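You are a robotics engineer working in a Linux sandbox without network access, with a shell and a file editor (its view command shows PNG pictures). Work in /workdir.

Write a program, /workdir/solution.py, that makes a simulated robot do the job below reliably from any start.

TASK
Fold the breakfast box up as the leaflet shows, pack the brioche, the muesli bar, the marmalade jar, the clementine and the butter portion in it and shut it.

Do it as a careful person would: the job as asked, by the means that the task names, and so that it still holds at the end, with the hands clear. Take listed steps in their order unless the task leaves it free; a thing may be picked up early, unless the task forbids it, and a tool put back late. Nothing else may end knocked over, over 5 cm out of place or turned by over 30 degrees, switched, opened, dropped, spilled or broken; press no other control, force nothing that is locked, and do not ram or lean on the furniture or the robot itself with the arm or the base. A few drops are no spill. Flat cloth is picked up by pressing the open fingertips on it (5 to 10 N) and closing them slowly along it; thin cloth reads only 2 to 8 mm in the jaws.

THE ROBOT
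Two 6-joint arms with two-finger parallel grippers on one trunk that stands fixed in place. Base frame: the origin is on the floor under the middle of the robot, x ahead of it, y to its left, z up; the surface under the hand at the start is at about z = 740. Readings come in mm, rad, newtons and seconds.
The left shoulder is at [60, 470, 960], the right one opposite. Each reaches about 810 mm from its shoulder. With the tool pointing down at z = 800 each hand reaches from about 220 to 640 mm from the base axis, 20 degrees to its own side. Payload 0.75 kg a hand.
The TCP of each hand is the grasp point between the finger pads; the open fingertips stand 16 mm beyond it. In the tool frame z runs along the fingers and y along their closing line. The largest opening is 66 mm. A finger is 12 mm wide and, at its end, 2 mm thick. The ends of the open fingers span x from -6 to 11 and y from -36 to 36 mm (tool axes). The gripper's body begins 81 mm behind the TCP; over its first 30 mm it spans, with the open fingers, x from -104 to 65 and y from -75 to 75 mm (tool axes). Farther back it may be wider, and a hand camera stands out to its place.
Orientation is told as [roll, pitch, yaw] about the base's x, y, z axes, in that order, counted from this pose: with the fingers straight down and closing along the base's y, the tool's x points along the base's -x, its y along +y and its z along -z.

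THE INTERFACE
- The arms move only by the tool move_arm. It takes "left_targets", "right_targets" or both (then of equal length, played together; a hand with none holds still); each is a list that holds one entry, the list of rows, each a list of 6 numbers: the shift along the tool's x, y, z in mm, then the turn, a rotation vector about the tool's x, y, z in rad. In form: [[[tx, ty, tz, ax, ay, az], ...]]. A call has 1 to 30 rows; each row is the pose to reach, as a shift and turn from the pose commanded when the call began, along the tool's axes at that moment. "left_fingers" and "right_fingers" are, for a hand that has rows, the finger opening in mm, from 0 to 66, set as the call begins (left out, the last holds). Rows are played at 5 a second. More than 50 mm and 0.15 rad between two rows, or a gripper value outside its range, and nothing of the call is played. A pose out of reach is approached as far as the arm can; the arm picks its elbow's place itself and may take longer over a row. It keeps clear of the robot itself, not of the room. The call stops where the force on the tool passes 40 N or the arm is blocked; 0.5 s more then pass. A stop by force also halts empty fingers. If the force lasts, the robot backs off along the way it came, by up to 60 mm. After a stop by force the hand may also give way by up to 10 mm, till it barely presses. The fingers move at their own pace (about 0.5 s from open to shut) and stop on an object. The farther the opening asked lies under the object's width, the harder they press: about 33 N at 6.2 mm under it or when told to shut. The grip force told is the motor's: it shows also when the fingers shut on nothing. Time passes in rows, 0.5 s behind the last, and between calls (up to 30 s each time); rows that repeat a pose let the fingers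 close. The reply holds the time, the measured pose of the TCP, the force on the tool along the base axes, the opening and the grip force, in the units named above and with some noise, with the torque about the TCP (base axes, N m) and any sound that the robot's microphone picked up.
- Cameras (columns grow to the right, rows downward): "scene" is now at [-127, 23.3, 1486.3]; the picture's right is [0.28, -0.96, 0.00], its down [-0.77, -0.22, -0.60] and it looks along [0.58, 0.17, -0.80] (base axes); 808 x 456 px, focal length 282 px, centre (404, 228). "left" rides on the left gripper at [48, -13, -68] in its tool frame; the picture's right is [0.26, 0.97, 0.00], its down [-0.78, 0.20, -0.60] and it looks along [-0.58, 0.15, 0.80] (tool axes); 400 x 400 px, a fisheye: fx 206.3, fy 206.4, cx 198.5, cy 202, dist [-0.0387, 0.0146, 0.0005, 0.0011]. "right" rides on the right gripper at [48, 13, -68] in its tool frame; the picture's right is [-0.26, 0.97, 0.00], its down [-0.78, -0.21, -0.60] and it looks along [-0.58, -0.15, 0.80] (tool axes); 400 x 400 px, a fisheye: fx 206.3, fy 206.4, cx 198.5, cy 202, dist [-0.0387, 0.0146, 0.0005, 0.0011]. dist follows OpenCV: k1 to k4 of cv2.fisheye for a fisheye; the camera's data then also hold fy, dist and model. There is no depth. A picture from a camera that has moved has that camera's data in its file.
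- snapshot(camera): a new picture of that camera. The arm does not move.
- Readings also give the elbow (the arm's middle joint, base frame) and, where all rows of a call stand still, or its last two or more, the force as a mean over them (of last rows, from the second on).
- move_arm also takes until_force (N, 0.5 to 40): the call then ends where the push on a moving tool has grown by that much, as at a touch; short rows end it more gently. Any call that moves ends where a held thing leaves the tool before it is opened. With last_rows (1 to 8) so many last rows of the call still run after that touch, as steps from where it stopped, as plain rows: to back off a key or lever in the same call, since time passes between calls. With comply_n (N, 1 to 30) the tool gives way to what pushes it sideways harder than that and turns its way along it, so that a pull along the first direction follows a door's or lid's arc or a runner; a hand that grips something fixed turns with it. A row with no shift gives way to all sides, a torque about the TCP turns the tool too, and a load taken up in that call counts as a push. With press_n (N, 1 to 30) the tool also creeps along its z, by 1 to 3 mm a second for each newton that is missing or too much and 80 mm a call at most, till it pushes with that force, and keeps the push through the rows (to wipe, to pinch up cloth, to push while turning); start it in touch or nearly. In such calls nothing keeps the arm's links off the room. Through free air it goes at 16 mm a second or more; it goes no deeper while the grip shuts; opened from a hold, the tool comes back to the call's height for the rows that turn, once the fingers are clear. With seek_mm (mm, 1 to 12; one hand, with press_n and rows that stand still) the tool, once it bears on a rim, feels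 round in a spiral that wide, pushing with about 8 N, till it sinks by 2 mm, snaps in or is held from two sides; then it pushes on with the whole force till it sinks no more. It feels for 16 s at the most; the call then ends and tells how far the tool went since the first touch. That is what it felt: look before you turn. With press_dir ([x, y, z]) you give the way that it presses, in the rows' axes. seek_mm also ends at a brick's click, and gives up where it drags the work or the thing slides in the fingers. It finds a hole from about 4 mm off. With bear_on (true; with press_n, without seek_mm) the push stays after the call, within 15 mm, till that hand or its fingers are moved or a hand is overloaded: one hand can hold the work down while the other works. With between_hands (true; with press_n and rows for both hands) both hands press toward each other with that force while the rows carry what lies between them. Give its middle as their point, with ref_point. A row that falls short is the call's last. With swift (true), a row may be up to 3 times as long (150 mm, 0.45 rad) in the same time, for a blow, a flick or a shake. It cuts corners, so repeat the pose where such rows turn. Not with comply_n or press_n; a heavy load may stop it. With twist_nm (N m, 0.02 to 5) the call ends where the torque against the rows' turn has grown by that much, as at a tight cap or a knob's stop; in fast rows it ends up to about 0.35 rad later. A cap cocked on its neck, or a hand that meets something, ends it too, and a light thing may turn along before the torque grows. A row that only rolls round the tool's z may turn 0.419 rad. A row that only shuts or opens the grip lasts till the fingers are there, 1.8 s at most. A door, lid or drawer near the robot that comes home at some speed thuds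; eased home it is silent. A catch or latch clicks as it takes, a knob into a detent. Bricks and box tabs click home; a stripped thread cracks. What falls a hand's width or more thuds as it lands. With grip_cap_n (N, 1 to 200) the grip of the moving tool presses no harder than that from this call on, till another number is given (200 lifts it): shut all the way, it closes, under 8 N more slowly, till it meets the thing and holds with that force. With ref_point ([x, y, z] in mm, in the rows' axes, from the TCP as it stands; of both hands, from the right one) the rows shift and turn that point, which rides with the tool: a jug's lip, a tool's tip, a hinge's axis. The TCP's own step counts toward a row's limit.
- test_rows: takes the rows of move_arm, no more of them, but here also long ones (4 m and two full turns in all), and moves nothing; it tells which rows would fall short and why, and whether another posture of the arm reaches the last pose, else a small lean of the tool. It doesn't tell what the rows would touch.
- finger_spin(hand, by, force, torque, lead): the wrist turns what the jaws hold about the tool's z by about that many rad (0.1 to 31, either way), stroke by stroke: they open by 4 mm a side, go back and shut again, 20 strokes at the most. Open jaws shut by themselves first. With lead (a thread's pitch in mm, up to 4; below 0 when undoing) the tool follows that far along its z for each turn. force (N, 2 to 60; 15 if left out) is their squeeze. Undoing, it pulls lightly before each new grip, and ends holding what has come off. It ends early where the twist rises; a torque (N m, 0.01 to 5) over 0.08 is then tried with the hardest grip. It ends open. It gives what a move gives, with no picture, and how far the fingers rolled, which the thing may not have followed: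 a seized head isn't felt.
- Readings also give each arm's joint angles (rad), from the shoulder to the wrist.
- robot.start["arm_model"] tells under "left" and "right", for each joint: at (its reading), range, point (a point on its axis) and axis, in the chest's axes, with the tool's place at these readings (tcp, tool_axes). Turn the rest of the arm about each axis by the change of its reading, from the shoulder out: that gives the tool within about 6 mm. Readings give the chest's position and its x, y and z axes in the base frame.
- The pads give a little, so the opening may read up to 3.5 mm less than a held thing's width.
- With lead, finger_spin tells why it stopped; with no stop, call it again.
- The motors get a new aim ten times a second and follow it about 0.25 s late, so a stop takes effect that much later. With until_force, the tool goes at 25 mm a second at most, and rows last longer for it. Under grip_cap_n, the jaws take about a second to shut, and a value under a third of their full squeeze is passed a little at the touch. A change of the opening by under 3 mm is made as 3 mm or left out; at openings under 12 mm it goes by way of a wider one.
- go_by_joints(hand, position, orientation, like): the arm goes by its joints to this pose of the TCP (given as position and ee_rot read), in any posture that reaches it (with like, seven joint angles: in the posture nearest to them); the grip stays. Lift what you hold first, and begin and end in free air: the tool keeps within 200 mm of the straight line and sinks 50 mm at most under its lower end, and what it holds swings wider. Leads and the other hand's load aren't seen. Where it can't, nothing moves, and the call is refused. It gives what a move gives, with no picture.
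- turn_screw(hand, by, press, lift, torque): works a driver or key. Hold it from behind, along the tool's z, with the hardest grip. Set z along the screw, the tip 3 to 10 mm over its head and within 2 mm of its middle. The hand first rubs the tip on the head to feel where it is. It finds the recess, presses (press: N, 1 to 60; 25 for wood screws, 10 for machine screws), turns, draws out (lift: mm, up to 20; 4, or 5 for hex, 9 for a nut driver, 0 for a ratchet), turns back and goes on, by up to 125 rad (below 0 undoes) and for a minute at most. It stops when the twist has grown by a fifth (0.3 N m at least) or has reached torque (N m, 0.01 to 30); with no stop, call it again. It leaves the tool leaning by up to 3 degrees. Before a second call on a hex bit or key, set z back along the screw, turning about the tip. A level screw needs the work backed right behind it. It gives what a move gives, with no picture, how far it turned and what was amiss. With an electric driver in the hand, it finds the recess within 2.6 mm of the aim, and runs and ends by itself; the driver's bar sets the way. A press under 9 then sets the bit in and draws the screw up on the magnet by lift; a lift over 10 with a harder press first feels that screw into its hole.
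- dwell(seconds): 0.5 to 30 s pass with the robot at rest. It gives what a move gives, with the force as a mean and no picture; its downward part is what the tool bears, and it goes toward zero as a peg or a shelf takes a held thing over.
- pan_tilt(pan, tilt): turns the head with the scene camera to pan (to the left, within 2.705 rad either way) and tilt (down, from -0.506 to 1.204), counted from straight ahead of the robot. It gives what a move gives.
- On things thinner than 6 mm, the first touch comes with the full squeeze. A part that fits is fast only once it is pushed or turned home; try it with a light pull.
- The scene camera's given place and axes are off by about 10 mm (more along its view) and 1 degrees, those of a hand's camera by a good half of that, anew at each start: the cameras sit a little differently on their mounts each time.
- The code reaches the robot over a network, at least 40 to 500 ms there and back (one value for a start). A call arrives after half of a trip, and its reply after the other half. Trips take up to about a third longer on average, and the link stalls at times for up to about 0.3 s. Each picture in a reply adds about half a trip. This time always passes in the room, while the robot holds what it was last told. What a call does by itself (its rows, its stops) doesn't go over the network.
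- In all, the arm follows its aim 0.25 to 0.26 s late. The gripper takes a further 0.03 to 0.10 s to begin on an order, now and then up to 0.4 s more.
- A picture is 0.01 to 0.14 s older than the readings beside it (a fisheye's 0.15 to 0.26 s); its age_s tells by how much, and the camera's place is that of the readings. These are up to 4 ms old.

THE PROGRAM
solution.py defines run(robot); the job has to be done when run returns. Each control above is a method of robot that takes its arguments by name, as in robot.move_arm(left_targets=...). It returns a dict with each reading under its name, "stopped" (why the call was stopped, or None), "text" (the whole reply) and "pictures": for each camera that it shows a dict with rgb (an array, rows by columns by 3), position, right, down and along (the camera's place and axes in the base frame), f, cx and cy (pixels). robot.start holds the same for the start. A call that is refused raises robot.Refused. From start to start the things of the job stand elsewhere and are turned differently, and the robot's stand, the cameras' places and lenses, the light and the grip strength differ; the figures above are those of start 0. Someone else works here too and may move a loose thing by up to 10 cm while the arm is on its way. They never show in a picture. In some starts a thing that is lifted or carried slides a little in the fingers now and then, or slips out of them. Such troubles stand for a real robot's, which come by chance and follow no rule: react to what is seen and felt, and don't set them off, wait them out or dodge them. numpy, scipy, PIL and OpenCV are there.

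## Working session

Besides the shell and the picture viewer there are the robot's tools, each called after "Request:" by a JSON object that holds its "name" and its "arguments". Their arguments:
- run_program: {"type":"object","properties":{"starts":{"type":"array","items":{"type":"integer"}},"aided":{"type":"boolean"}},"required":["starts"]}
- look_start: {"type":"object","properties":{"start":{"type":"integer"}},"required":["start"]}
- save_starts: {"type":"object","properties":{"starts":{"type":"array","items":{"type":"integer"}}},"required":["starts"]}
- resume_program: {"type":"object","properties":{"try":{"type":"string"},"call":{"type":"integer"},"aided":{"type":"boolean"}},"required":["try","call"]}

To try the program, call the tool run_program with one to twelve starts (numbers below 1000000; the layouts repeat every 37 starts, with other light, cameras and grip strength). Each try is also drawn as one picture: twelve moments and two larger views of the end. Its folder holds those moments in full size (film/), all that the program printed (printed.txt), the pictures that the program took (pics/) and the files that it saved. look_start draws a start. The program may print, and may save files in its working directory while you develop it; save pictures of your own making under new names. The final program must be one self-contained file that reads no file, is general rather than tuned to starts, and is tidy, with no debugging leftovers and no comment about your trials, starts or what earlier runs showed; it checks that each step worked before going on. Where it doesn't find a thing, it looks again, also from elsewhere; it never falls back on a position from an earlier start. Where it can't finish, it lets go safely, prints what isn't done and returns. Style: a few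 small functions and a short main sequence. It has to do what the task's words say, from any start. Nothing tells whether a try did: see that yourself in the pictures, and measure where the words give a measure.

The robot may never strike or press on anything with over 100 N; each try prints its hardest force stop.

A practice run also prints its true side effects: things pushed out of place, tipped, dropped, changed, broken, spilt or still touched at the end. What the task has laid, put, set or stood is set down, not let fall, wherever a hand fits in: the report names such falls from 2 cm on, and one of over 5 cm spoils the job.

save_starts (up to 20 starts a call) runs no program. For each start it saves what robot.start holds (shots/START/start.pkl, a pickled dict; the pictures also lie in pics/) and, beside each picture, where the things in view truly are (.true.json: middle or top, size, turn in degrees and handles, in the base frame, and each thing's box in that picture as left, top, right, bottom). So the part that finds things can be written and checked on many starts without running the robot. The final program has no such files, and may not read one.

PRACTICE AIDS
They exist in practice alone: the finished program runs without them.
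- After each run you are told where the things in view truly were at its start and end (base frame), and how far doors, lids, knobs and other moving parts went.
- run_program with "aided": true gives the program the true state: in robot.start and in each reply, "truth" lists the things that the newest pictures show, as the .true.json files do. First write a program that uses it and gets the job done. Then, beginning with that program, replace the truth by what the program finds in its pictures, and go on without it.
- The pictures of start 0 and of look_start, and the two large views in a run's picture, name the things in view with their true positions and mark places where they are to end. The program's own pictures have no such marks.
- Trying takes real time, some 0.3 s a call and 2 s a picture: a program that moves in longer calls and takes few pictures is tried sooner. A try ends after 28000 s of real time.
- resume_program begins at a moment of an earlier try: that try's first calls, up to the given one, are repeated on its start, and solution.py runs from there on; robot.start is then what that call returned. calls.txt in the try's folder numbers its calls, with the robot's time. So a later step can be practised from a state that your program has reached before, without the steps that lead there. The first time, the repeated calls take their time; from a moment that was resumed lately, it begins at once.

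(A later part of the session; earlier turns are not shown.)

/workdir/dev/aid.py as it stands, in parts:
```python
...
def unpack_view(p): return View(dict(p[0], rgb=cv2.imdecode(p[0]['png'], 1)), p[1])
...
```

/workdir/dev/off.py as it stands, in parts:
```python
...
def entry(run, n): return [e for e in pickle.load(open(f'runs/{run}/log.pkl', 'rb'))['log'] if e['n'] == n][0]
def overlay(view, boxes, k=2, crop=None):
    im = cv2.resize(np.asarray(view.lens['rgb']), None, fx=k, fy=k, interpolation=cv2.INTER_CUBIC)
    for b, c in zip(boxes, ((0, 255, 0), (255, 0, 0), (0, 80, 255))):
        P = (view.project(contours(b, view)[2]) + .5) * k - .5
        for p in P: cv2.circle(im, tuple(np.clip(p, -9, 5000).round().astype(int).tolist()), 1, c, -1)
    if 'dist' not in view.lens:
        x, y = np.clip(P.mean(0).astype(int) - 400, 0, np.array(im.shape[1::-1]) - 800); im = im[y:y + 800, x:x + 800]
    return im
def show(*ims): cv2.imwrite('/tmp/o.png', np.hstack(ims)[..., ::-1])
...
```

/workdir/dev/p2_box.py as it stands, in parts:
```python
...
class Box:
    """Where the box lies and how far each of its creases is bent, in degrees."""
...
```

Request:
{"name": "run_program", "arguments": {"starts": [9,18,19,20,21,22,23,24,25,26], "aided": true}}

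```text
start 9: the program ran to its end; ended at 1807 s after 744 calls; force stops 1, the hardest at 40 N; side effects: none; picture: runs/114_start9/film.png
truly, at the start (base frame, mm): breakfast box middle [331.0, -234.0, 741.0], turned 150.0 degrees; brioche middle [566.0, -22.0, 757.0], turned -65.0 degrees; breakfast box inside top [330.0, -235.0, 743.0], turned 150.0 degrees; muesli bar middle [305.0, 159.0, 749.0], turned -2.0 degrees; marmalade jar middle [427.0, 38.0, 760.0], turned -179.0 degrees; clementine middle [290.0, 43.0, 759.0], turned 46.0 degrees; butter portion middle [413.0, 117.0, 748.0], turned 142.0 degrees; breakfast box right front ear middle [278.0, -63.0, 741.0], turned to -0.0 degrees (shut 90.0, open 0.0); breakfast box inner wall middle [424.0, -68.0, 741.0], turned to -0.0 degrees (shut 90.0, open 0.0); breakfast box wall top middle [409.0, -96.0, 741.0], turned to -0.0 degrees (shut 90.0, open 0.0); breakfast box front wall middle [393.0, -124.0, 741.0], turned to -0.0 degrees (shut 90.0, open 0.0); breakfast box left side middle [444.0, -298.0, 741.0], turned to 0.0 degrees (shut 90.0, open 0.0); breakfast box back wall middle [269.0, -343.0, 741.0], turned to -0.0 degrees (shut 90.0, open 0.0); breakfast box right side middle [217.0, -169.0, 741.0], turned to 0.0 degrees (shut 90.0, open 0.0); breakfast box left front ear middle [505.0, -191.0, 741.0], turned to -0.0 degrees (shut 90.0, open 0.0); breakfast box left back ear middle [384.0, -405.0, 741.0], turned to 0.0 degrees (shut 90.0, open 0.0)
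truly, at the end (base frame, mm): breakfast box inside top [413.0, -186.0, 743.0], turned -180.0 degrees; breakfast box back wall middle [413.0, -282.0, 771.0], turned to 88.9 degrees (shut 90.0, open 0.0); breakfast box left back ear middle [485.0, -278.0, 771.0], turned to 89.5 degrees (shut 90.0, open 0.0); leaflet middle [646.0, -325.0, 873.0], turned -93.0 degrees; breakfast box right back ear middle [341.0, -278.0, 771.0], turned to 89.5 degrees (shut 90.0, open 0.0); name card middle [305.0, 517.0, 766.0], turned -89.0 degrees; hopper lid middle [421.0, 536.0, 756.0], turned -89.0 degrees; breakfast box lid middle [413.0, -190.0, 796.0], turned to 93.2 degrees (shut 90.0, open 0.0); name card middle [257.0, 516.0, 766.0], turned -89.0 degrees; card holder middle [281.0, 516.0, 748.0], turned -89.0 degrees; cereal hopper middle [434.0, 669.0, 789.0], turned -89.0 degrees; breakfast box left lid wing middle [511.0, -187.0, 773.0], turned to 88.2 degrees (shut 90.0, open 0.0); breakfast box left side middle [515.0, -184.0, 771.0], turned to 89.6 degrees (shut 90.0, open 0.0); breakfast box right lid wing middle [315.0, -188.0, 773.0], turned to 88.2 degrees (shut 90.0, open 0.0); breakfast box right side middle [311.0, -185.0, 771.0], turned to 89.6 degrees (shut 90.0, open 0.0); cereal chute middle [323.0, 687.0, 782.0], turned -89.0 degrees
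truly, parts that move: breakfast box right front ear turns from 90 (shut) to 0 (open) degrees: -0 at the start, -22.8 to 150.1 on the way, 89.6 at the end; breakfast box inner wall turns from 90 (shut) to 0 (open) degrees: -0 at the start, -2.1 to 115.5 on the way, 95.7 at the end; breakfast box wall top turns from 90 (shut) to 0 (open) degrees: -0 at the start, -2.4 to 93.3 on the way, 83.5 at the end; breakfast box front wall turns from 90 (shut) to 0 (open) degrees: -0 at the start, -4.1 to 90.8 on the way, 89.5 at the end; breakfast box left side turns from 90 (shut) to 0 (open) degrees: 0 at the start, -0.1 to 144.5 on the way, 89.6 at the end; breakfast box back wall turns from 90 (shut) to 0 (open) degrees: -0 at the start, -2.1 to 88.9 on the way, 88.9 at the end; breakfast box right side turns from 90 (shut) to 0 (open) degrees: 0 at the start, -0.1 to 145.6 on the way, 89.6 at the end; breakfast box left front ear turns from 90 (shut) to 0 (open) degrees: -0 at the start, -18.6 to 148.2 on the way, 89.6 at the end

start 18: the program ran to its end; ended at 1315 s after 572 calls; force stops 0; side effects: none; picture: runs/114_start18/film.png
truly, at the start (base frame, mm): breakfast box middle [370.0, -246.0, 741.0], turned 156.0 degrees; brioche middle [322.0, 50.0, 757.0], turned -106.0 degrees; breakfast box inside top [369.0, -247.0, 743.0], turned 156.0 degrees; muesli bar middle [396.0, 57.0, 749.0], turned -90.0 degrees; marmalade jar middle [471.0, 135.0, 760.0], turned -30.0 degrees; clementine middle [621.0, -82.0, 759.0], turned -126.0 degrees; butter portion middle [365.0, 205.0, 748.0], turned -7.0 degrees; breakfast box right side middle [251.0, -192.0, 741.0], turned to 0.0 degrees (shut 90.0, open 0.0); breakfast box back wall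 middle [318.0, -361.0, 741.0], turned to -0.0 degrees (shut 90.0, open 0.0); breakfast box front wall middle [422.0, -131.0, 741.0], turned to -0.0 degrees (shut 90.0, open 0.0); breakfast box right back ear middle [201.0, -304.0, 741.0], turned to 0.0 degrees (shut 90.0, open 0.0); breakfast box left side middle [489.0, -299.0, 741.0], turned to 0.0 degrees (shut 90.0, open 0.0); breakfast box right front ear middle [301.0, -80.0, 741.0], turned to -0.0 degrees (shut 90.0, open 0.0); breakfast box wall top middle [435.0, -102.0, 741.0], turned to -0.0 degrees (shut 90.0, open 0.0); breakfast box inner wall middle [448.0, -73.0, 741.0], turned to -0.0 degrees (shut 90.0, open 0.0); breakfast box left back ear middle [439.0, -411.0, 741.0], turned to 0.0 degrees (shut 90.0, open 0.0)
truly, at the end (base frame, mm): breakfast box middle [420.0, -152.0, 741.0], turned 165.0 degrees; brioche middle [265.0, 74.0, 757.0], turned -102.0 degrees; breakfast box inside top [420.0, -154.0, 743.0], turned 165.0 degrees; muesli bar middle [536.0, 235.0, 749.0], turned 1.0 degrees; marmalade jar middle [274.0, 239.0, 760.0], turned 30.0 degrees; clementine middle [621.0, -82.0, 759.0], turned -126.0 degrees; butter portion middle [365.0, 205.0, 748.0], turned -7.0 degrees; breakfast box lid flap middle [338.0, -469.0, 872.0], turned to 0.7 degrees (shut 90.0, open 0.0); breakfast box left lid wing middle [462.0, -389.0, 838.0], turned to 82.9 degrees (shut 90.0, open 0.0); breakfast box lid middle [363.0, -371.0, 816.0], turned to -3.1 degrees (shut 90.0, open 0.0); breakfast box right lid wing middle [246.0, -344.0, 818.0], turned to 1.1 degrees (shut 90.0, open 0.0); leaflet middle [637.0, -374.0, 873.0], turned -101.0 degrees; name card middle [380.0, 524.0, 766.0], turned -94.0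 degrees; breakfast box left back ear middle [466.0, -263.0, 771.0], turned to 85.3 degrees (shut 90.0, open 0.0); name card middle [332.0, 527.0, 766.0], turned -94.0 degrees; breakfast box back wall middle [390.0, -270.0, 757.0], turned to 31.8 degrees (shut 90.0, open 0.0)
truly, parts that move: breakfast box right side turns from 90 (shut) to 0 (open) degrees: 0 at the start, 0 to 146.6 on the way, 89.6 at the end; breakfast box back wall turns from 90 (shut) to 0 (open) degrees: -0 at the start, -0.5 to 88.4 on the way, 31.8 at the end; breakfast box front wall turns from 90 (shut) to 0 (open) degrees: -0 at the start, -3.7 to 91 on the way, 89.6 at the end; breakfast box right back ear turns from 90 (shut) to 0 (open) degrees: 0 at the start, -24.7 to 148.7 on the way, 85.4 at the end; breakfast box left side turns from 90 (shut) to 0 (open) degrees: 0 at the start, -0.1 to 145.8 on the way, 89.5 at the end; breakfast box right front ear turns from 90 (shut) to 0 (open) degrees: -0 at the start, -25.5 to 149.7 on the way, 89.6 at the end; breakfast box wall top turns from 90 (shut) to 0 (open) degrees: -0 at the start, -1 to 93.1 on the way, 81.2 at the end; breakfast box inner wall turns from 90 (shut) to 0 (open) degrees: -0 at the start, -0.8 to 121.2 on the way, 98 at the end

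start 19: the program ran to its end; ended at 2099 s after 708 calls; force stops 0; side effects: none; picture: runs/114_start19/film.png
truly, at the start (base frame, mm): breakfast box middle [342.0, -70.0, 741.0], turned -169.0 degrees; brioche middle [490.0, 267.0, 757.0], turned 38.0 degrees; breakfast box inside top [343.0, -71.0, 743.0], turned -169.0 degrees; muesli bar middle [566.0, 85.0, 749.0], turned 7.0 degrees; marmalade jar middle [583.0, 169.0, 760.0], turned -109.0 degrees; clementine middle [623.0, 247.0, 759.0], turned -2.0 degrees; butter portion middle [439.0, 167.0, 748.0], turned 92.0 degrees; breakfast box back wall middle [367.0, -193.0, 741.0], turned to -0.0 degrees (shut 90.0, open 0.0); breakfast box right side middle [214.0, -95.0, 741.0], turned to 0.0 degrees (shut 90.0, open 0.0); breakfast box left side middle [471.0, -44.0, 741.0], turned to 0.0 degrees (shut 90.0, open 0.0); breakfast box right back ear middle [238.0, -215.0, 741.0], turned to 0.0 degrees (shut 90.0, open 0.0); breakfast box left front ear middle [446.0, 76.0, 741.0], turned to -0.0 degrees (shut 90.0, open 0.0); breakfast box inner wall middle [305.0, 117.0, 741.0], turned to -0.0 degrees (shut 90.0, open 0.0); breakfast box front wall middle [318.0, 54.0, 741.0], turned to -0.0 degrees (shut 90.0, open 0.0); breakfast box left back ear middle [494.0, -164.0, 741.0], turned to 0.0 degrees (shut 90.0, open 0.0); breakfast box wall top middle [311.0, 86.0, 741.0], turned to -0.0 degrees (shut 90.0, open 0.0)
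truly, at the end (base frame, mm): breakfast box middle [391.0, -134.0, 741.0], turned -174.0 degrees; brioche middle [379.0, -194.0, 760.0], turned -174.0 degrees; breakfast box inside top [391.0, -136.0, 743.0], turned -174.0 degrees; muesli bar middle [389.0, -135.0, 755.0], turned -173.0 degrees; marmalade jar middle [433.0, -81.0, 763.0], turned 107.0 degrees; clementine middle [344.0, -91.0, 762.0], turned -85.0 degrees; butter portion middle [462.0, -161.0, 751.0], turned 95.0 degrees; breakfast box back wall middle [402.0, -231.0, 771.0], turned to 88.7 degrees (shut 90.0, open 0.0); breakfast box left back ear middle [473.0, -219.0, 771.0], turned to 89.5 degrees (shut 90.0, open 0.0); name card middle [399.0, 613.0, 766.0], turned -90.0 degrees; breakfast box right back ear middle [330.0, -235.0, 771.0], turned to 89.5 degrees (shut 90.0, open 0.0); name card middle [351.0, 613.0, 766.0], turned -90.0 degrees; leaflet middle [698.0, -297.0, 873.0], turned -87.0 degrees; card holder middle [375.0, 613.0, 748.0], turned -90.0 degrees; breakfast box lid middle [392.0, -140.0, 796.0], turned to 93.3 degrees (shut 90.0, open 0.0); hopper lid middle [515.0, 629.0, 756.0], turned -90.0 degrees
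truly, parts that move: breakfast box back wall turns from 90 (shut) to 0 (open) degrees: -0 at the start, -0.8 to 88.9 on the way, 88.7 at the end; breakfast box right side turns from 90 (shut) to 0 (open) degrees: 0 at the start, -0.1 to 145.7 on the way, 89.7 at the end; breakfast box left side turns from 90 (shut) to 0 (open) degrees: 0 at the start, -0.5 to 146.1 on the way, 89.7 at the end; breakfast box right back ear turns from 90 (shut) to 0 (open) degrees: 0 at the start, -22.3 to 149.6 on the way, 89.5 at the end; breakfast box left front ear turns from 90 (shut) to 0 (open) degrees: -0 at the start, -23.1 to 147.5 on the way, 89.6 at the end; breakfast box inner wall turns from 90 (shut) to 0 (open) degrees: -0 at the start, -0.8 to 114 on the way, 93.6 at the end; breakfast box front wall turns from 90 (shut) to 0 (open) degrees: -0 at the start, -3.2 to 91.1 on the way, 89.5 at the end; breakfast box left back ear turns from 90 (shut) to 0 (open) degrees: 0 at the start, -24.6 to 149.8 on the way, 89.5 at the end

start 20: the program ran to its end; ended at 1717 s after 667 calls; force stops 0; side effects: none; picture: runs/114_start20/film.png
truly, at the start (base frame, mm): breakfast box middle [454.0, -276.0, 741.0], turned -160.0 degrees; brioche middle [324.0, 71.0, 757.0], turned -143.0 degrees; breakfast box inside top [455.0, -278.0, 743.0], turned -160.0 degrees; muesli bar middle [622.0, 163.0, 749.0], turned 132.0 degrees; marmalade jar middle [561.0, -19.0, 760.0], turned 44.0 degrees; clementine middle [443.0, 70.0, 759.0], turned 37.0 degrees; butter portion middle [349.0, 205.0, 748.0], turned 155.0 degrees; breakfast box right side middle [332.0, -322.0, 741.0], turned to 0.0 degrees (shut 90.0, open 0.0); breakfast box front wall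 middle [410.0, -158.0, 741.0], turned to -0.0 degrees (shut 90.0, open 0.0); breakfast box back wall middle [498.0, -394.0, 741.0], turned to -0.0 degrees (shut 90.0, open 0.0); breakfast box right front ear middle [289.0, -207.0, 741.0], turned to -0.0 degrees (shut 90.0, open 0.0); breakfast box wall top middle [399.0, -128.0, 741.0], turned to -0.0 degrees (shut 90.0, open 0.0); breakfast box right back ear middle [375.0, -436.0, 741.0], turned to 0.0 degrees (shut 90.0, open 0.0); breakfast box left side middle [577.0, -230.0, 741.0], turned to 0.0 degrees (shut 90.0, open 0.0); breakfast box inner wall middle [388.0, -98.0, 741.0], turned to -0.0 degrees (shut 90.0, open 0.0); breakfast box left front ear middle [534.0, -116.0, 741.0], turned to -0.0 degrees (shut 90.0, open 0.0)
truly, at the end (base frame, mm): breakfast box inside top [423.0, -164.0, 743.0], turned -173.0 degrees; breakfast box back wall middle [435.0, -258.0, 771.0], turned to 88.9 degrees (shut 90.0, open 0.0); breakfast box right back ear middle [363.0, -264.0, 771.0], turned to 89.8 degrees (shut 90.0, open 0.0); name card middle [401.0, 562.0, 766.0], turned -85.0 degrees; name card middle [354.0, 557.0, 766.0], turned -85.0 degrees; breakfast box left back ear middle [507.0, -245.0, 771.0], turned to 89.8 degrees (shut 90.0, open 0.0); card holder middle [378.0, 560.0, 748.0], turned -85.0 degrees; breakfast box lid middle [424.0, -168.0, 796.0], turned to 93.1 degrees (shut 90.0, open 0.0); hopper lid middle [515.0, 590.0, 756.0], turned -85.0 degrees; breakfast box right lid wing middle [326.0, -178.0, 773.0], turned to 88.3 degrees (shut 90.0, open 0.0); breakfast box right side middle [322.0, -175.0, 771.0], turned to 89.5 degrees (shut 90.0, open 0.0); breakfast box left lid wing middle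 [520.0, -153.0, 773.0], turned to 88.3 degrees (shut 90.0, open 0.0); breakfast box left side middle [524.0, -149.0, 771.0], turned to 89.5 degrees (shut 90.0, open 0.0); cereal hopper middle [518.0, 723.0, 789.0], turned -85.0 degrees; cereal chute middle [407.0, 733.0, 782.0], turned -85.0 degrees; breakfast box wall top middle [411.0, -69.0, 800.0], turned to 84.0 degrees (shut 90.0, open 0.0)
truly, parts that move: breakfast box right side turns from 90 (shut) to 0 (open) degrees: 0 at the start, 0 to 145.2 on the way, 89.5 at the end; breakfast box front wall turns from 90 (shut) to 0 (open) degrees: -0 at the start, -2.2 to 91.1 on the way, 89.5 at the end; breakfast box back wall turns from 90 (shut) to 0 (open) degrees: -0 at the start, -2.1 to 89.3 on the way, 88.9 at the end; breakfast box right front ear turns from 90 (shut) to 0 (open) degrees: -0 at the start, -21.9 to 149.8 on the way, 89.6 at the end; breakfast box wall top turns from 90 (shut) to 0 (open) degrees: -0 at the start, -0.8 to 92.7 on the way, 84 at the end; breakfast box right back ear turns from 90 (shut) to 0 (open) degrees: 0 at the start, -20.7 to 149.9 on the way, 89.8 at the end; breakfast box left side turns from 90 (shut) to 0 (open) degrees: 0 at the start, -0.6 to 145.5 on the way, 89.5 at the end; breakfast box inner wall turns from 90 (shut) to 0 (open) degrees: -0 at the start, -0.7 to 117.4 on the way, 95.2 at the end

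start 21: the program ran to its end; ended at 1970 s after 663 calls; force stops 1, the hardest at 42 N; side effects: none; picture: runs/114_start21/film.png
truly, at the start (base frame, mm): breakfast box middle [407.0, -193.0, 741.0], turned 177.0 degrees; brioche middle [589.0, 277.0, 757.0], turned -18.0 degrees; breakfast box inside top [406.0, -194.0, 743.0], turned 177.0 degrees; muesli bar middle [377.0, 296.0, 749.0], turned -19.0 degrees; marmalade jar middle [437.0, 172.0, 760.0], turned -49.0 degrees; clementine middle [598.0, 182.0, 759.0], turned -172.0 degrees; butter portion middle [511.0, 112.0, 748.0], turned 169.0 degrees; breakfast box right front ear middle [282.0, -64.0, 741.0], turned to -0.0 degrees (shut 90.0, open 0.0); breakfast box front wall middle [412.0, -67.0, 741.0], turned to -0.0 degrees (shut 90.0, open 0.0); breakfast box wall top middle [414.0, -35.0, 741.0], turned to -0.0 degrees (shut 90.0, open 0.0); breakfast box inner wall middle [415.0, -3.0, 741.0], turned to -0.0 degrees (shut 90.0, open 0.0); breakfast box right side middle [276.0, -187.0, 741.0], turned to 0.0 degrees (shut 90.0, open 0.0); breakfast box left front ear middle [543.0, -76.0, 741.0], turned to -0.0 degrees (shut 90.0, open 0.0); breakfast box right back ear middle [271.0, -309.0, 741.0], turned to 0.0 degrees (shut 90.0, open 0.0); breakfast box left side middle [537.0, -198.0, 741.0], turned to 0.0 degrees (shut 90.0, open 0.0); breakfast box back wall middle [401.0, -318.0, 741.0], turned to -0.0 degrees (shut 90.0, open 0.0)
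truly, at the end (base frame, mm): breakfast box middle [426.0, -161.0, 741.0], turned -174.0 degrees; brioche middle [412.0, -220.0, 760.0], turned -175.0 degrees; breakfast box inside top [426.0, -163.0, 743.0], turned -174.0 degrees; muesli bar middle [416.0, -161.0, 752.0], turned 5.0 degrees; marmalade jar middle [459.0, -110.0, 763.0], turned 108.0 degrees; clementine middle [382.0, -117.0, 762.0], turned 135.0 degrees; butter portion middle [492.0, -189.0, 751.0], turned -85.0 degrees; breakfast box back wall middle [436.0, -258.0, 771.0], turned to 89.4 degrees (shut 90.0, open 0.0); breakfast box right back ear middle [363.0, -262.0, 771.0], turned to 89.6 degrees (shut 90.0, open 0.0); breakfast box left back ear middle [507.0, -247.0, 771.0], turned to 89.6 degrees (shut 90.0, open 0.0); name card middle [427.0, 620.0, 766.0], turned -92.0 degrees; breakfast box lid middle [426.0, -167.0, 796.0], turned to 92.7 degrees (shut 90.0, open 0.0); name card middle [380.0, 622.0, 766.0], turned -92.0 degrees; card holder middle [403.0, 621.0, 748.0], turned -92.0 degrees; breakfast box right lid wing middle [329.0, -174.0, 773.0], turned to 88.2 degrees (shut 90.0, open 0.0); breakfast box right side middle [325.0, -172.0, 771.0], turned to 89.5 degrees (shut 90.0, open 0.0)
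truly, parts that move: breakfast box right front ear turns from 90 (shut) to 0 (open) degrees: -0 at the start, -23.9 to 149.8 on the way, 89.6 at the end; breakfast box front wall turns from 90 (shut) to 0 (open) degrees: -0 at the start, -1.6 to 91 on the way, 89.6 at the end; breakfast box wall top turns from 90 (shut) to 0 (open) degrees: -0 at the start, -0.1 to 92.5 on the way, 82.7 at the end; breakfast box inner wall turns from 90 (shut) to 0 (open) degrees: -0 at the start, -0 to 119.1 on the way, 96.5 at the end; breakfast box right side turns from 90 (shut) to 0 (open) degrees: 0 at the start, -1.3 to 145.8 on the way, 89.5 at the end; breakfast box left front ear turns from 90 (shut) to 0 (open) degrees: -0 at the start, -23.2 to 146.8 on the way, 89.6 at the end; breakfast box right back ear turns from 90 (shut) to 0 (open) degrees: 0 at the start, -22.5 to 150 on the way, 89.6 at the end; breakfast box left side turns from 90 (shut) to 0 (open) degrees: 0 at the start, -0.4 to 146.2 on the way, 89.5 at the end

start 22: the program ran to its end; ended at 1563 s after 601 calls; force stops 0; side effects: none; picture: runs/114_start22/film.png
truly, at the start (base frame, mm): breakfast box middle [380.0, -331.0, 741.0], turned 166.0 degrees; brioche middle [354.0, 172.0, 757.0], turned -27.0 degrees; breakfast box inside top [380.0, -333.0, 743.0], turned 166.0 degrees; muesli bar middle [451.0, -13.0, 749.0], turned 54.0 degrees; marmalade jar middle [580.0, 3.0, 760.0], turned -98.0 degrees; clementine middle [472.0, 167.0, 759.0], turned -83.0 degrees; butter portion middle [221.0, 26.0, 748.0], turned -37.0 degrees; breakfast box front wall middle [411.0, -209.0, 741.0], turned to -0.0 degrees (shut 90.0, open 0.0); breakfast box right front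 ear middle [284.0, -180.0, 741.0], turned to -0.0 degrees (shut 90.0, open 0.0); breakfast box wall top middle [419.0, -178.0, 741.0], turned to -0.0 degrees (shut 90.0, open 0.0); breakfast box inner wall middle [427.0, -147.0, 741.0], turned to -0.0 degrees (shut 90.0, open 0.0); breakfast box right side middle [254.0, -299.0, 741.0], turned to 0.0 degrees (shut 90.0, open 0.0); breakfast box left front ear middle [537.0, -244.0, 741.0], turned to -0.0 degrees (shut 90.0, open 0.0); breakfast box left side middle [507.0, -363.0, 741.0], turned to 0.0 degrees (shut 90.0, open 0.0); breakfast box back wall middle [350.0, -453.0, 741.0], turned to -0.0 degrees (shut 90.0, open 0.0); breakfast box right back ear middle [224.0, -418.0, 741.0], turned to 0.0 degrees (shut 90.0, open 0.0)
truly, at the end (base frame, mm): breakfast box middle [389.0, -142.0, 741.0], turned -173.0 degrees; brioche middle [378.0, -201.0, 760.0], turned -173.0 degrees; breakfast box inside top [389.0, -144.0, 743.0], turned -173.0 degrees; muesli bar middle [380.0, -137.0, 752.0], turned 4.0 degrees; marmalade jar middle [427.0, -89.0, 763.0], turned -92.0 degrees; clementine middle [342.0, -96.0, 762.0], turned -74.0 degrees; butter portion middle [456.0, -169.0, 751.0], turned 99.0 degrees; name card middle [349.0, 479.0, 766.0], turned -87.0 degrees; name card middle [301.0, 477.0, 766.0], turned -87.0 degrees; hopper lid middle [464.0, 502.0, 756.0], turned -87.0 degrees; card holder middle [325.0, 478.0, 748.0], turned -87.0 degrees; breakfast box back wall middle [400.0, -238.0, 771.0], turned to 90.4 degrees (shut 90.0, open 0.0); breakfast box left back ear middle [472.0, -226.0, 771.0], turned to 89.9 degrees (shut 90.0, open 0.0); breakfast box right back ear middle [328.0, -243.0,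 771.0], turned to 89.9 degrees (shut 90.0, open 0.0); cereal hopper middle [472.0, 636.0, 789.0], turned -87.0 degrees; cereal chute middle [361.0, 650.0, 782.0], turned -87.0 degrees
truly, parts that move: breakfast box front wall turns from 90 (shut) to 0 (open) degrees: -0 at the start, -1.8 to 90.5 on the way, 89.5 at the end; breakfast box right front ear turns from 90 (shut) to 0 (open) degrees: -0 at the start, -24.4 to 149.5 on the way, 89.6 at the end; breakfast box wall top turns from 90 (shut) to 0 (open) degrees: -0 at the start, -0.5 to 94.5 on the way, 85.6 at the end; breakfast box inner wall turns from 90 (shut) to 0 (open) degrees: -0 at the start, -0.3 to 110 on the way, 93.6 at the end; breakfast box right side turns from 90 (shut) to 0 (open) degrees: 0 at the start, -0.1 to 146.1 on the way, 89.7 at the end; breakfast box left front ear turns from 90 (shut) to 0 (open) degrees: -0 at the start, -25.1 to 149.5 on the way, 89.6 at the end; breakfast box left side turns from 90 (shut) to 0 (open) degrees: 0 at the start, -0.4 to 146.9 on the way, 89.7 at the end; breakfast box back wall turns from 90 (shut) to 0 (open) degrees: -0 at the start, -1.2 to 90.4 on the way, 90.4 at the end

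start 23: the program ran to its end; ended at 1686 s after 635 calls; force stops 0; side effects: none; picture: runs/114_start23/film.png
truly, at the start (base frame, mm): breakfast box middle [326.0, -124.0, 741.0], turned 170.0 degrees; brioche middle [585.0, 60.0, 757.0], turned -9.0 degrees; breakfast box inside top [326.0, -125.0, 743.0], turned 170.0 degrees; muesli bar middle [499.0, 195.0, 749.0], turned 29.0 degrees; marmalade jar middle [380.0, 283.0, 760.0], turned -49.0 degrees; clementine middle [608.0, 209.0, 759.0], turned 6.0 degrees; butter portion middle [249.0, 243.0, 748.0], turned 108.0 degrees; breakfast box front wall middle [348.0, 0.0, 741.0], turned to -0.0 degrees (shut 90.0, open 0.0); breakfast box wall top middle [353.0, 32.0, 741.0], turned to -0.0 degrees (shut 90.0, open 0.0); breakfast box left side middle [455.0, -146.0, 741.0], turned to 0.0 degrees (shut 90.0, open 0.0); breakfast box right side middle [197.0, -101.0, 741.0], turned to 0.0 degrees (shut 90.0, open 0.0); breakfast box left front ear middle [476.0, -25.0, 741.0], turned to -0.0 degrees (shut 90.0, open 0.0); breakfast box inner wall middle [359.0, 63.0, 741.0], turned to -0.0 degrees (shut 90.0, open 0.0); breakfast box right front ear middle [218.0, 19.0, 741.0], turned to -0.0 degrees (shut 90.0, open 0.0); breakfast box back wall middle [304.0, -248.0, 741.0], turned to -0.0 degrees (shut 90.0, open 0.0); breakfast box left back ear middle [433.0, -267.0, 741.0], turned to 0.0 degrees (shut 90.0, open 0.0)
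truly, at the end (base frame, mm): breakfast box inside top [406.0, -177.0, 743.0], turned -180.0 degrees; breakfast box back wall middle [407.0, -273.0, 771.0], turned to 89.0 degrees (shut 90.0, open 0.0); breakfast box left back ear middle [479.0, -269.0, 771.0], turned to 89.7 degrees (shut 90.0, open 0.0); breakfast box right back ear middle [335.0, -270.0, 771.0], turned to 89.7 degrees (shut 90.0, open 0.0); name card middle [437.0, 589.0, 766.0], turned -96.0 degrees; name card middle [389.0, 595.0, 766.0], turned -96.0 degrees; breakfast box lid middle [406.0, -182.0, 796.0], turned to 93.0 degrees (shut 90.0, open 0.0); card holder middle [413.0, 592.0, 748.0], turned -96.0 degrees; leaflet middle [674.0, -274.0, 873.0], turned -97.0 degrees; breakfast box left lid wing middle [504.0, -178.0, 773.0], turned to 88.2 degrees (shut 90.0, open 0.0); hopper lid middle [554.0, 594.0, 756.0], turned -96.0 degrees; breakfast box left side middle [508.0, -175.0, 771.0], turned to 89.5 degrees (shut 90.0, open 0.0); breakfast box right lid wing middle [309.0, -180.0, 773.0], turned to 88.2 degrees (shut 90.0, open 0.0); breakfast box right side middle [305.0, -176.0, 771.0], turned to 89.5 degrees (shut 90.0, open 0.0); breakfast box wall top middle [406.0, -82.0, 800.0], turned to 83.2 degrees (shut 90.0, open 0.0)
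truly, parts that move: breakfast box front wall turns from 90 (shut) to 0 (open) degrees: -0 at the start, -1.2 to 91.3 on the way, 89.6 at the end; breakfast box wall top turns from 90 (shut) to 0 (open) degrees: -0 at the start, -0.1 to 91.1 on the way, 83.2 at the end; breakfast box left side turns from 90 (shut) to 0 (open) degrees: 0 at the start, -0.1 to 146.4 on the way, 89.5 at the end; breakfast box right side turns from 90 (shut) to 0 (open) degrees: 0 at the start, 0 to 146.1 on the way, 89.5 at the end; breakfast box left front ear turns from 90 (shut) to 0 (open) degrees: -0 at the start, -23.4 to 147.9 on the way, 89.6 at the end; breakfast box inner wall turns from 90 (shut) to 0 (open) degrees: -0 at the start, -0 to 121.6 on the way, 96.1 at the end; breakfast box right front ear turns from 90 (shut) to 0 (open) degrees: -0 at the start, -24.1 to 149.8 on the way, 89.6 at the end; breakfast box back wall turns from 90 (shut) to 0 (open) degrees: -0 at the start, -2.1 to 89 on the way, 89 at the end

start 24: the program ran to its end; ended at 535 s after 254 calls; force stops 0; side effects: none; picture: runs/114_start24/film.png
truly, at the start (base frame, mm): breakfast box middle [406.0, -31.0, 741.0], turned 157.0 degrees; brioche middle [273.0, 241.0, 757.0], turned -112.0 degrees; breakfast box inside top [405.0, -33.0, 743.0], turned 157.0 degrees; muesli bar middle [464.0, 245.0, 749.0], turned -6.0 degrees; marmalade jar middle [608.0, 202.0, 760.0], turned -144.0 degrees; clementine middle [612.0, 114.0, 759.0], turned -157.0 degrees; butter portion middle [543.0, 386.0, 748.0], turned -70.0 degrees; breakfast box right side middle [286.0, 21.0, 741.0], turned to 0.0 degrees (shut 90.0, open 0.0); breakfast box back wall middle [356.0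, -147.0, 741.0], turned to -0.0 degrees (shut 90.0, open 0.0); breakfast box right back ear middle [238.0, -92.0, 741.0], turned to 0.0 degrees (shut 90.0, open 0.0); breakfast box front wall middle [456.0, 85.0, 741.0], turned to -0.0 degrees (shut 90.0, open 0.0); breakfast box right front ear middle [334.0, 133.0, 741.0], turned to -0.0 degrees (shut 90.0, open 0.0); breakfast box left side middle [526.0, -83.0, 741.0], turned to 0.0 degrees (shut 90.0, open 0.0); breakfast box left back ear middle [477.0, -195.0, 741.0], turned to 0.0 degrees (shut 90.0, open 0.0); breakfast box wall top middle [468.0, 114.0, 741.0], turned to -0.0 degrees (shut 90.0, open 0.0); breakfast box lid middle [309.0, -257.0, 741.0], turned to -0.0 degrees (shut 90.0, open 0.0)
truly, at the end (base frame, mm): breakfast box middle [662.0, -428.0, 742.0], turned 41.0 degrees; brioche middle [273.0, 241.0, 757.0], turned -112.0 degrees; breakfast box inside top [661.0, -427.0, 743.0], turned 41.0 degrees; muesli bar middle [464.0, 245.0, 749.0], turned -6.0 degrees; marmalade jar middle [608.0, 202.0, 760.0], turned -144.0 degrees; clementine middle [353.0, 238.0, 759.0], turned -37.0 degrees; butter portion middle [543.0, 386.0, 748.0], turned -70.0 degrees; breakfast box left back ear middle [484.0, -423.0, 752.0], turned to 20.0 degrees (shut 90.0, open 0.0); breakfast box left lid wing middle [407.0, -319.0, 742.0], turned to 1.1 degrees (shut 90.0, open 0.0); breakfast box left side middle [564.0, -514.0, 742.0], turned to 0.2 degrees (shut 90.0, open 0.0); breakfast box back wall middle [579.0, -333.0, 742.0], turned to 0.0 degrees (shut 90.0, open 0.0); breakfast box lid middle [500.0, -243.0, 742.0], turned to -0.0 degrees (shut 90.0, open 0.0); name card middle [352.0, 667.0, 766.0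], turned -83.0 degrees; breakfast box right back ear middle [662.0, -265.0, 770.0], turned to -2.9 degrees (shut 90.0, open 0.0); name card middle [304.0, 662.0, 766.0], turned -83.0 degrees; breakfast box lid flap middle [424.0, -155.0, 742.0], turned to 0.3 degrees (shut 90.0, open 0.0)
truly, parts that move: breakfast box right side turns from 90 (shut) to 0 (open) degrees: 0 at the start, -0.1 to 145.6 on the way, 83 at the end; breakfast box back wall turns from 90 (shut) to 0 (open) degrees: -0 at the start, -1 to 0.2 on the way, 0 at the end; breakfast box right back ear turns from 90 (shut) to 0 (open) degrees: 0 at the start, -23.2 to 51.4 on the way, -2.9 at the end; breakfast box front wall turns from 90 (shut) to 0 (open) degrees: -0 at the start, -0 to 0.6 on the way, 0.3 at the end; breakfast box right front ear turns from 90 (shut) to 0 (open) degrees: -0 at the start, -21.5 to 1.1 on the way, -8.1 at the end; breakfast box left side turns from 90 (shut) to 0 (open) degrees: 0 at the start, -4.2 to 0.8 on the way, 0.2 at the end; breakfast box left back ear turns from 90 (shut) to 0 (open) degrees: 0 at the start, 0 to 52.8 on the way, 20 at the end; breakfast box wall top turns from 90 (shut) to 0 (open) degrees: -0 at the start, -0 to 0.2 on the way, 0.2 at the end

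start 25: the program ran to its end; ended at 1457 s after 618 calls; force stops 0; side effects: none; picture: runs/114_start25/film.png
truly, at the start (base frame, mm): breakfast box middle [379.0, -175.0, 741.0], turned -168.0 degrees; brioche middle [342.0, 240.0, 757.0], turned 174.0 degrees; breakfast box inside top [380.0, -177.0, 743.0], turned -168.0 degrees; muesli bar middle [370.0, 100.0, 749.0], turned -168.0 degrees; marmalade jar middle [591.0, 244.0, 760.0], turned -67.0 degrees; clementine middle [520.0, 116.0, 759.0], turned 28.0 degrees; butter portion middle [505.0, 250.0, 748.0], turned -15.0 degrees; breakfast box right front ear middle [226.0, -82.0, 741.0], turned to -0.0 degrees (shut 90.0, open 0.0); breakfast box front wall middle [354.0, -52.0, 741.0], turned to -0.0 degrees (shut 90.0, open 0.0); breakfast box wall top middle [347.0, -20.0, 741.0], turned to -0.0 degrees (shut 90.0, open 0.0); breakfast box inner wall middle [341.0, 11.0, 741.0], turned to -0.0 degrees (shut 90.0, open 0.0); breakfast box right side middle [251.0, -202.0, 741.0], turned to 0.0 degrees (shut 90.0, open 0.0); breakfast box left front ear middle [482.0, -28.0, 741.0], turned to -0.0 degrees (shut 90.0, open 0.0); breakfast box left side middle [507.0, -148.0, 741.0], turned to 0.0 degrees (shut 90.0, open 0.0); breakfast box right back ear middle [276.0, -322.0, 741.0], turned to 0.0 degrees (shut 90.0, open 0.0); breakfast box back wall middle [405.0, -298.0, 741.0], turned to -0.0 degrees (shut 90.0, open 0.0)
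truly, at the end (base frame, mm): breakfast box middle [396.0, -139.0, 741.0], turned -166.0 degrees; brioche middle [390.0, -200.0, 760.0], turned -166.0 degrees; breakfast box inside top [396.0, -141.0, 743.0], turned -166.0 degrees; muesli bar middle [387.0, -138.0, 752.0], turned 15.0 degrees; marmalade jar middle [426.0, -82.0, 763.0], turned 157.0 degrees; clementine middle [343.0, -102.0, 762.0], turned 159.0 degrees; butter portion middle [467.0, -161.0, 751.0], turned 104.0 degrees; breakfast box back wall middle [419.0, -234.0, 771.0], turned to 87.8 degrees (shut 90.0, open 0.0); breakfast box right back ear middle [348.0, -247.0, 771.0], turned to 89.5 degrees (shut 90.0, open 0.0); name card middle [442.0, 605.0, 766.0], turned -93.0 degrees; name card middle [394.0, 607.0, 766.0], turned -93.0 degrees; breakfast box left back ear middle [488.0, -213.0, 771.0], turned to 89.5 degrees (shut 90.0, open 0.0); card holder middle [418.0, 606.0, 748.0], turned -93.0 degrees; breakfast box lid middle [398.0, -146.0, 800.0], turned to 91.8 degrees (shut 90.0, open 0.0); breakfast box right lid wing middle [302.0, -166.0, 777.0], turned to 88.2 degrees (shut 90.0, open 0.0); hopper lid middle [559.0, 617.0, 756.0], turned -93.0 degrees
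truly, parts that move: breakfast box right front ear turns from 90 (shut) to 0 (open) degrees: -0 at the start, -24.2 to 150.1 on the way, 89.6 at the end; breakfast box front wall turns from 90 (shut) to 0 (open) degrees: -0 at the start, -2.6 to 91.2 on the way, 89.5 at the end; breakfast box wall top turns from 90 (shut) to 0 (open) degrees: -0 at the start, -0.1 to 93.9 on the way, 85.5 at the end; breakfast box inner wall turns from 90 (shut) to 0 (open) degrees: -0 at the start, -0 to 116.7 on the way, 93.8 at the end; breakfast box right side turns from 90 (shut) to 0 (open) degrees: 0 at the start, 0 to 146.2 on the way, 89.7 at the end; breakfast box left front ear turns from 90 (shut) to 0 (open) degrees: -0 at the start, -21.5 to 146.7 on the way, 89.6 at the end; breakfast box left side turns from 90 (shut) to 0 (open) degrees: 0 at the start, -0.4 to 145.6 on the way, 89.7 at the end; breakfast box right back ear turns from 90 (shut) to 0 (open) degrees: 0 at the start, -23.4 to 149.2 on the way, 89.5 at the end

start 26: the program ran to its end; ended at 1586 s after 608 calls; force stops 0; side effects: none; picture: runs/114_start26/film.png
truly, at the start (base frame, mm): breakfast box middle [423.0, -117.0, 741.0], turned 168.0 degrees; brioche middle [413.0, 219.0, 757.0], turned -7.0 degrees; breakfast box inside top [422.0, -119.0, 743.0], turned 168.0 degrees; muesli bar middle [411.0, 337.0, 749.0], turned 127.0 degrees; marmalade jar middle [664.0, 177.0, 760.0], turned 74.0 degrees; clementine middle [554.0, 393.0, 759.0], turned 70.0 degrees; butter portion middle [271.0, 197.0, 748.0], turned 11.0 degrees; breakfast box right side middle [295.0, -90.0, 741.0], turned to 0.0 degrees (shut 90.0, open 0.0); breakfast box right front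 ear middle [320.0, 30.0, 741.0], turned to -0.0 degrees (shut 90.0, open 0.0); breakfast box right back ear middle [270.0, -210.0, 741.0], turned to 0.0 degrees (shut 90.0, open 0.0); breakfast box front wall middle [449.0, 6.0, 741.0], turned to -0.0 degrees (shut 90.0, open 0.0); breakfast box wall top middle [455.0, 38.0, 741.0], turned to -0.0 degrees (shut 90.0, open 0.0); breakfast box back wall middle [397.0, -240.0, 741.0], turned to -0.0 degrees (shut 90.0, open 0.0); breakfast box inner wall middle [462.0, 69.0, 741.0], turned to -0.0 degrees (shut 90.0, open 0.0); breakfast box right lid wing middle [254.0, -337.0, 741.0], turned to 0.0 degrees (shut 90.0, open 0.0); breakfast box left side middle [551.0, -144.0, 741.0], turned to 0.0 degrees (shut 90.0, open 0.0)
truly, at the end (base frame, mm): breakfast box middle [396.0, -78.0, 741.0], turned -166.0 degrees; brioche middle [395.0, -137.0, 760.0], turned 14.0 degrees; breakfast box inside top [397.0, -80.0, 743.0], turned -166.0 degrees; muesli bar middle [393.0, -76.0, 752.0], turned -166.0 degrees; marmalade jar middle [426.0, -22.0, 763.0], turned -61.0 degrees; clementine middle [344.0, -36.0, 762.0], turned -158.0 degrees; butter portion middle [464.0, -99.0, 751.0], turned -76.0 degrees; breakfast box right back ear middle [348.0, -186.0, 771.0], turned to 89.9 degrees (shut 90.0, open 0.0); breakfast box back wall middle [419.0, -171.0, 771.0], turned to 90.3 degrees (shut 90.0, open 0.0); breakfast box left back ear middle [489.0, -151.0, 771.0], turned to 89.9 degrees (shut 90.0, open 0.0); name card middle [376.0, 701.0, 766.0], turned -85.0 degrees; name card middle [328.0, 696.0, 766.0], turned -85.0 degrees; breakfast box lid middle [397.0, -82.0, 796.0], turned to 91.7 degrees (shut 90.0,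 open 0.0); card holder middle [352.0, 699.0, 748.0], turned -85.0 degrees
truly, parts that move: breakfast box right side turns from 90 (shut) to 0 (open) degrees: 0 at the start, -0.2 to 146.8 on the way, 89.7 at the end; breakfast box right front ear turns from 90 (shut) to 0 (open) degrees: -0 at the start, -24.8 to 149.7 on the way, 89.6 at the end; breakfast box right back ear turns from 90 (shut) to 0 (open) degrees: 0 at the start, -26.3 to 149.6 on the way, 89.9 at the end; breakfast box front wall turns from 90 (shut) to 0 (open) degrees: -0 at the start, -2.2 to 91.1 on the way, 89.5 at the end; breakfast box wall top turns from 90 (shut) to 0 (open) degrees: -0 at the start, -0.2 to 94.2 on the way, 84.7 at the end; breakfast box back wall turns from 90 (shut) to 0 (open) degrees: -0 at the start, -1.1 to 90.4 on the way, 90.3 at the end; breakfast box inner wall turns from 90 (shut) to 0 (open) degrees: -0 at the start, -0 to 120.2 on the way, 94.6 at the end; breakfast box right lid wing turns from 90 (shut) to 0 (open) degrees: 0 at the start, 0 to 145.1 on the way, 88.3 at the end
```

```bash
cd /workdir; ./sec 114_start18 raise_back zzz 150 | grep -E '^frame|^==|^over|!!|no card|Trouble' | sed -E 's/approached as far as the arm can: //; s/\(1 is at the shoulder\)//' | sed -n 1,16p; echo; ./sec 114_start24 flatten zzz 150 | sed -n 5,34p
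```

```text
== raise_back 387 t=921
frame [ 425. -160.  -14.] foot 0.0 [1.4, 1.8, -0.6, -2.0, 2.5, 2.5] 1s
frame [ 426. -161.  -14.] foot 0.1 [1.3, 1.8, -0.5, -2.1, 2.4, 2.5] 1s
frame [ 425. -160.  -14.] foot 1.2 [1.4, 1.8, -0.6, -2.0, 2.5, 2.5] 1s
frame [ 425. -160.  -14.] foot 1.2 [1.4, 1.8, -0.6, -2.0, 2.5, 2.5] 1s
frame [ 425. -159.  -14.] foot 1.2 [1.4, 1.7, -0.5, -2.1, 2.5, 2.5] 1s
== fold_lid_edges 438 t=1043
over e[ 4 -5 -2] F[5 1 1] o9 box[418, -159, 746] -15 t2 farW=140 flap=-22 lid=-12 
  !! right hand out of reach, row 7 (row 7: the arm would meet the robot's body; short by 29.0 mm and 0.105 rad)
  !! right hand out of reach, row 1 (row 1: the arm would meet the robot's body; short by 15.0 mm and 0.035 rad)
no card e[0 0 0] F[ 2 -4 -3] o32 box[420, -156] -15 
  !! right hand out of reach, row 1 (row 1: the arm would meet the robot's body; short by 3.0 mm and 0.017 rad)
  !! right hand out of reach, row 28 (row 28: the arm would meet the robot's body; short by 25.0 mm and 0.087 rad)
  !! right hand out of reach, row 1 (row 1: the arm would meet the robot's body; short by 16.0 mm and 0.052 rad)
no card e[0 0 0] F[ 0 -2  3] o32 box[420, -156] -15 
  !! right hand out of reach, row 26 (row 26: the arm would meet the robot's body; short by 7.0 mm and 0.017 rad)

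  look 119 box[473, -203] -41 near=34 
  look 123 box[473, -203] -41 
rolled e[ 4 -1 -1] F[-10  -7  18] o44 box[473, -202] -41 near=90 
  look 132 box[478, -206] -42 near=48 
  look 136 box[478, -206] -42 
shut e[ 6 -4  3] F[-2 -2 -2] o2 box[486, -211] -43 near=85 
low e[ 4 -3  1] F[-7 -5 17] o2 box[481, -205] -42 near=146 nearFE=-22 nearBE=-23 
  look 146 box[481, -205] -42 near=85 nearFE=-8 nearBE=-3  ERR [-1.  -3.   0.2] {'near front ear': (-5, -8)}
frame [ 440. -220.  -42.] foot 1.4 [1.1, 2.9, 2.7, 2.6, 4.2] 1s
  look 151 box[481, -205] -42  ERR [-2.3 -3.5  0.2] {'near front ear': (-5, -8)}
  look 158 box[439, -218] -42  ERR [-2.  -2.8  0.1] {'near front ear': (-5, -8)}
frame [ 443. -221.  -42.] foot 1.5 [1.1, 2.9, 2.6, 2.6, 4.1] 1s
  look 163 box[439, -218] -42 
pinch e[-1 -1  1] F[-13  -3  24] o60 box[439, -218] -42 farBE=3 
roll e[4 1 0] F[-13  -4  16] o58 box[443, -217] -41 farBE=53 
  look 173 box[444, -216, 807] -43 t13 farBE=26 far=-4  ERR [ 38.3 -15.1  -6.4] {'far': (0, -4), 'far back ear': (29, 26)}
frame [ 470. -240.  -42.] foot 1.6 [2.2, 2.5, 2.9] 1s
  look 179 box[663, -429] -138 far=1 near=83  ERR [-223.1  183.7   90.1] {'far back ear': (29, 25)}
  look 186 box[662, -428] -139 farBE=20  ERR [-245.3  166.5   88.8] {'far back ear': (29, 20)}
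  look 193 box[662, -428] -139  ERR [-245.2  167.    88.4] {'far back ear': (29, 20)}
Trouble: the fingers find no ear
frame [ 426. -260.  -50.] foot 0.8 [1.9, 1.8, 3.2, 2.9, 4.0] 1s
frame [ 426. -260.  -50.] foot 0.8 [3.2, 2.9, 1.8] 1s
  look 206 box[662, -428] -139  ERR [-244.8  167.8   88.2] {'far back ear': (29, 20)}
  look 213 box[662, -428] -139  ERR [-244.5  166.9   88.6] {'far back ear': (29, 20)}
  look 220 box[662, -428] -139  ERR [-244.7  166.6   88.7] {'far back ear': (29, 20)}
Trouble: the fingers find no ear
frame [ 426. -259.  -50.] foot 0.9 [1.9, 1.8, 3.2, 2.9, 4.0] 1s
frame [ 426. -259.  -50.] foot 0.9 [3.2, 2.9, 1.8] 1s
  look 233 box[662, -428] -139  ERR [-244.9  166.6   88.6] {'far back ear': (29, 20)}
```

```bash
cd /workdir; cat > /tmp/a.py <<'EOF'
e = entry('114_start24', 173); e2 = entry('114_start24', 179)
show(cv2.resize(np.asarray(unpack_view(e['views'][0]).lens['rgb']), (700, 700)), overlay(unpack_view(e['views'][1]), [Box(*e['got'])])[50:750, 100:750], overlay(unpack_view(e2['views'][1]), [Box(*e2['got'])])[50:750, 100:750])
EOF
python dev/off.py /tmp/a.py; sed -n 163,175p runs/114_start24/calls.txt | tr '\n' ';'; grep -h -A1 "^roll " runs/1[01]*/log.txt | grep -c "^roll "; grep -h -A1 "^roll " runs/*/log.txt | grep -E "look.* t([2-9]|[0-9]{2}) " | cut -c1-100
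```

```text
163 347.0 s snapshot;164 348.4 s move_arm;165 349.9 s move_arm;166 350.9 s move_arm;167 358.2 s move_arm;168 363.9 s move_arm;169 366.6 s dwell;170 368.4 s move_arm;171 369.6 s dwell;172 369.8 s snapshot;173 370.0 s snapshot;174 371.0 s snapshot;175 381.3 s move_arm;84
  look 173 box[444, -216, 807] -43 t13 farBE=26 far=-4  ERR [ 38.3 -15.1  -6.4] {'far': (0, -4), 'fa
```

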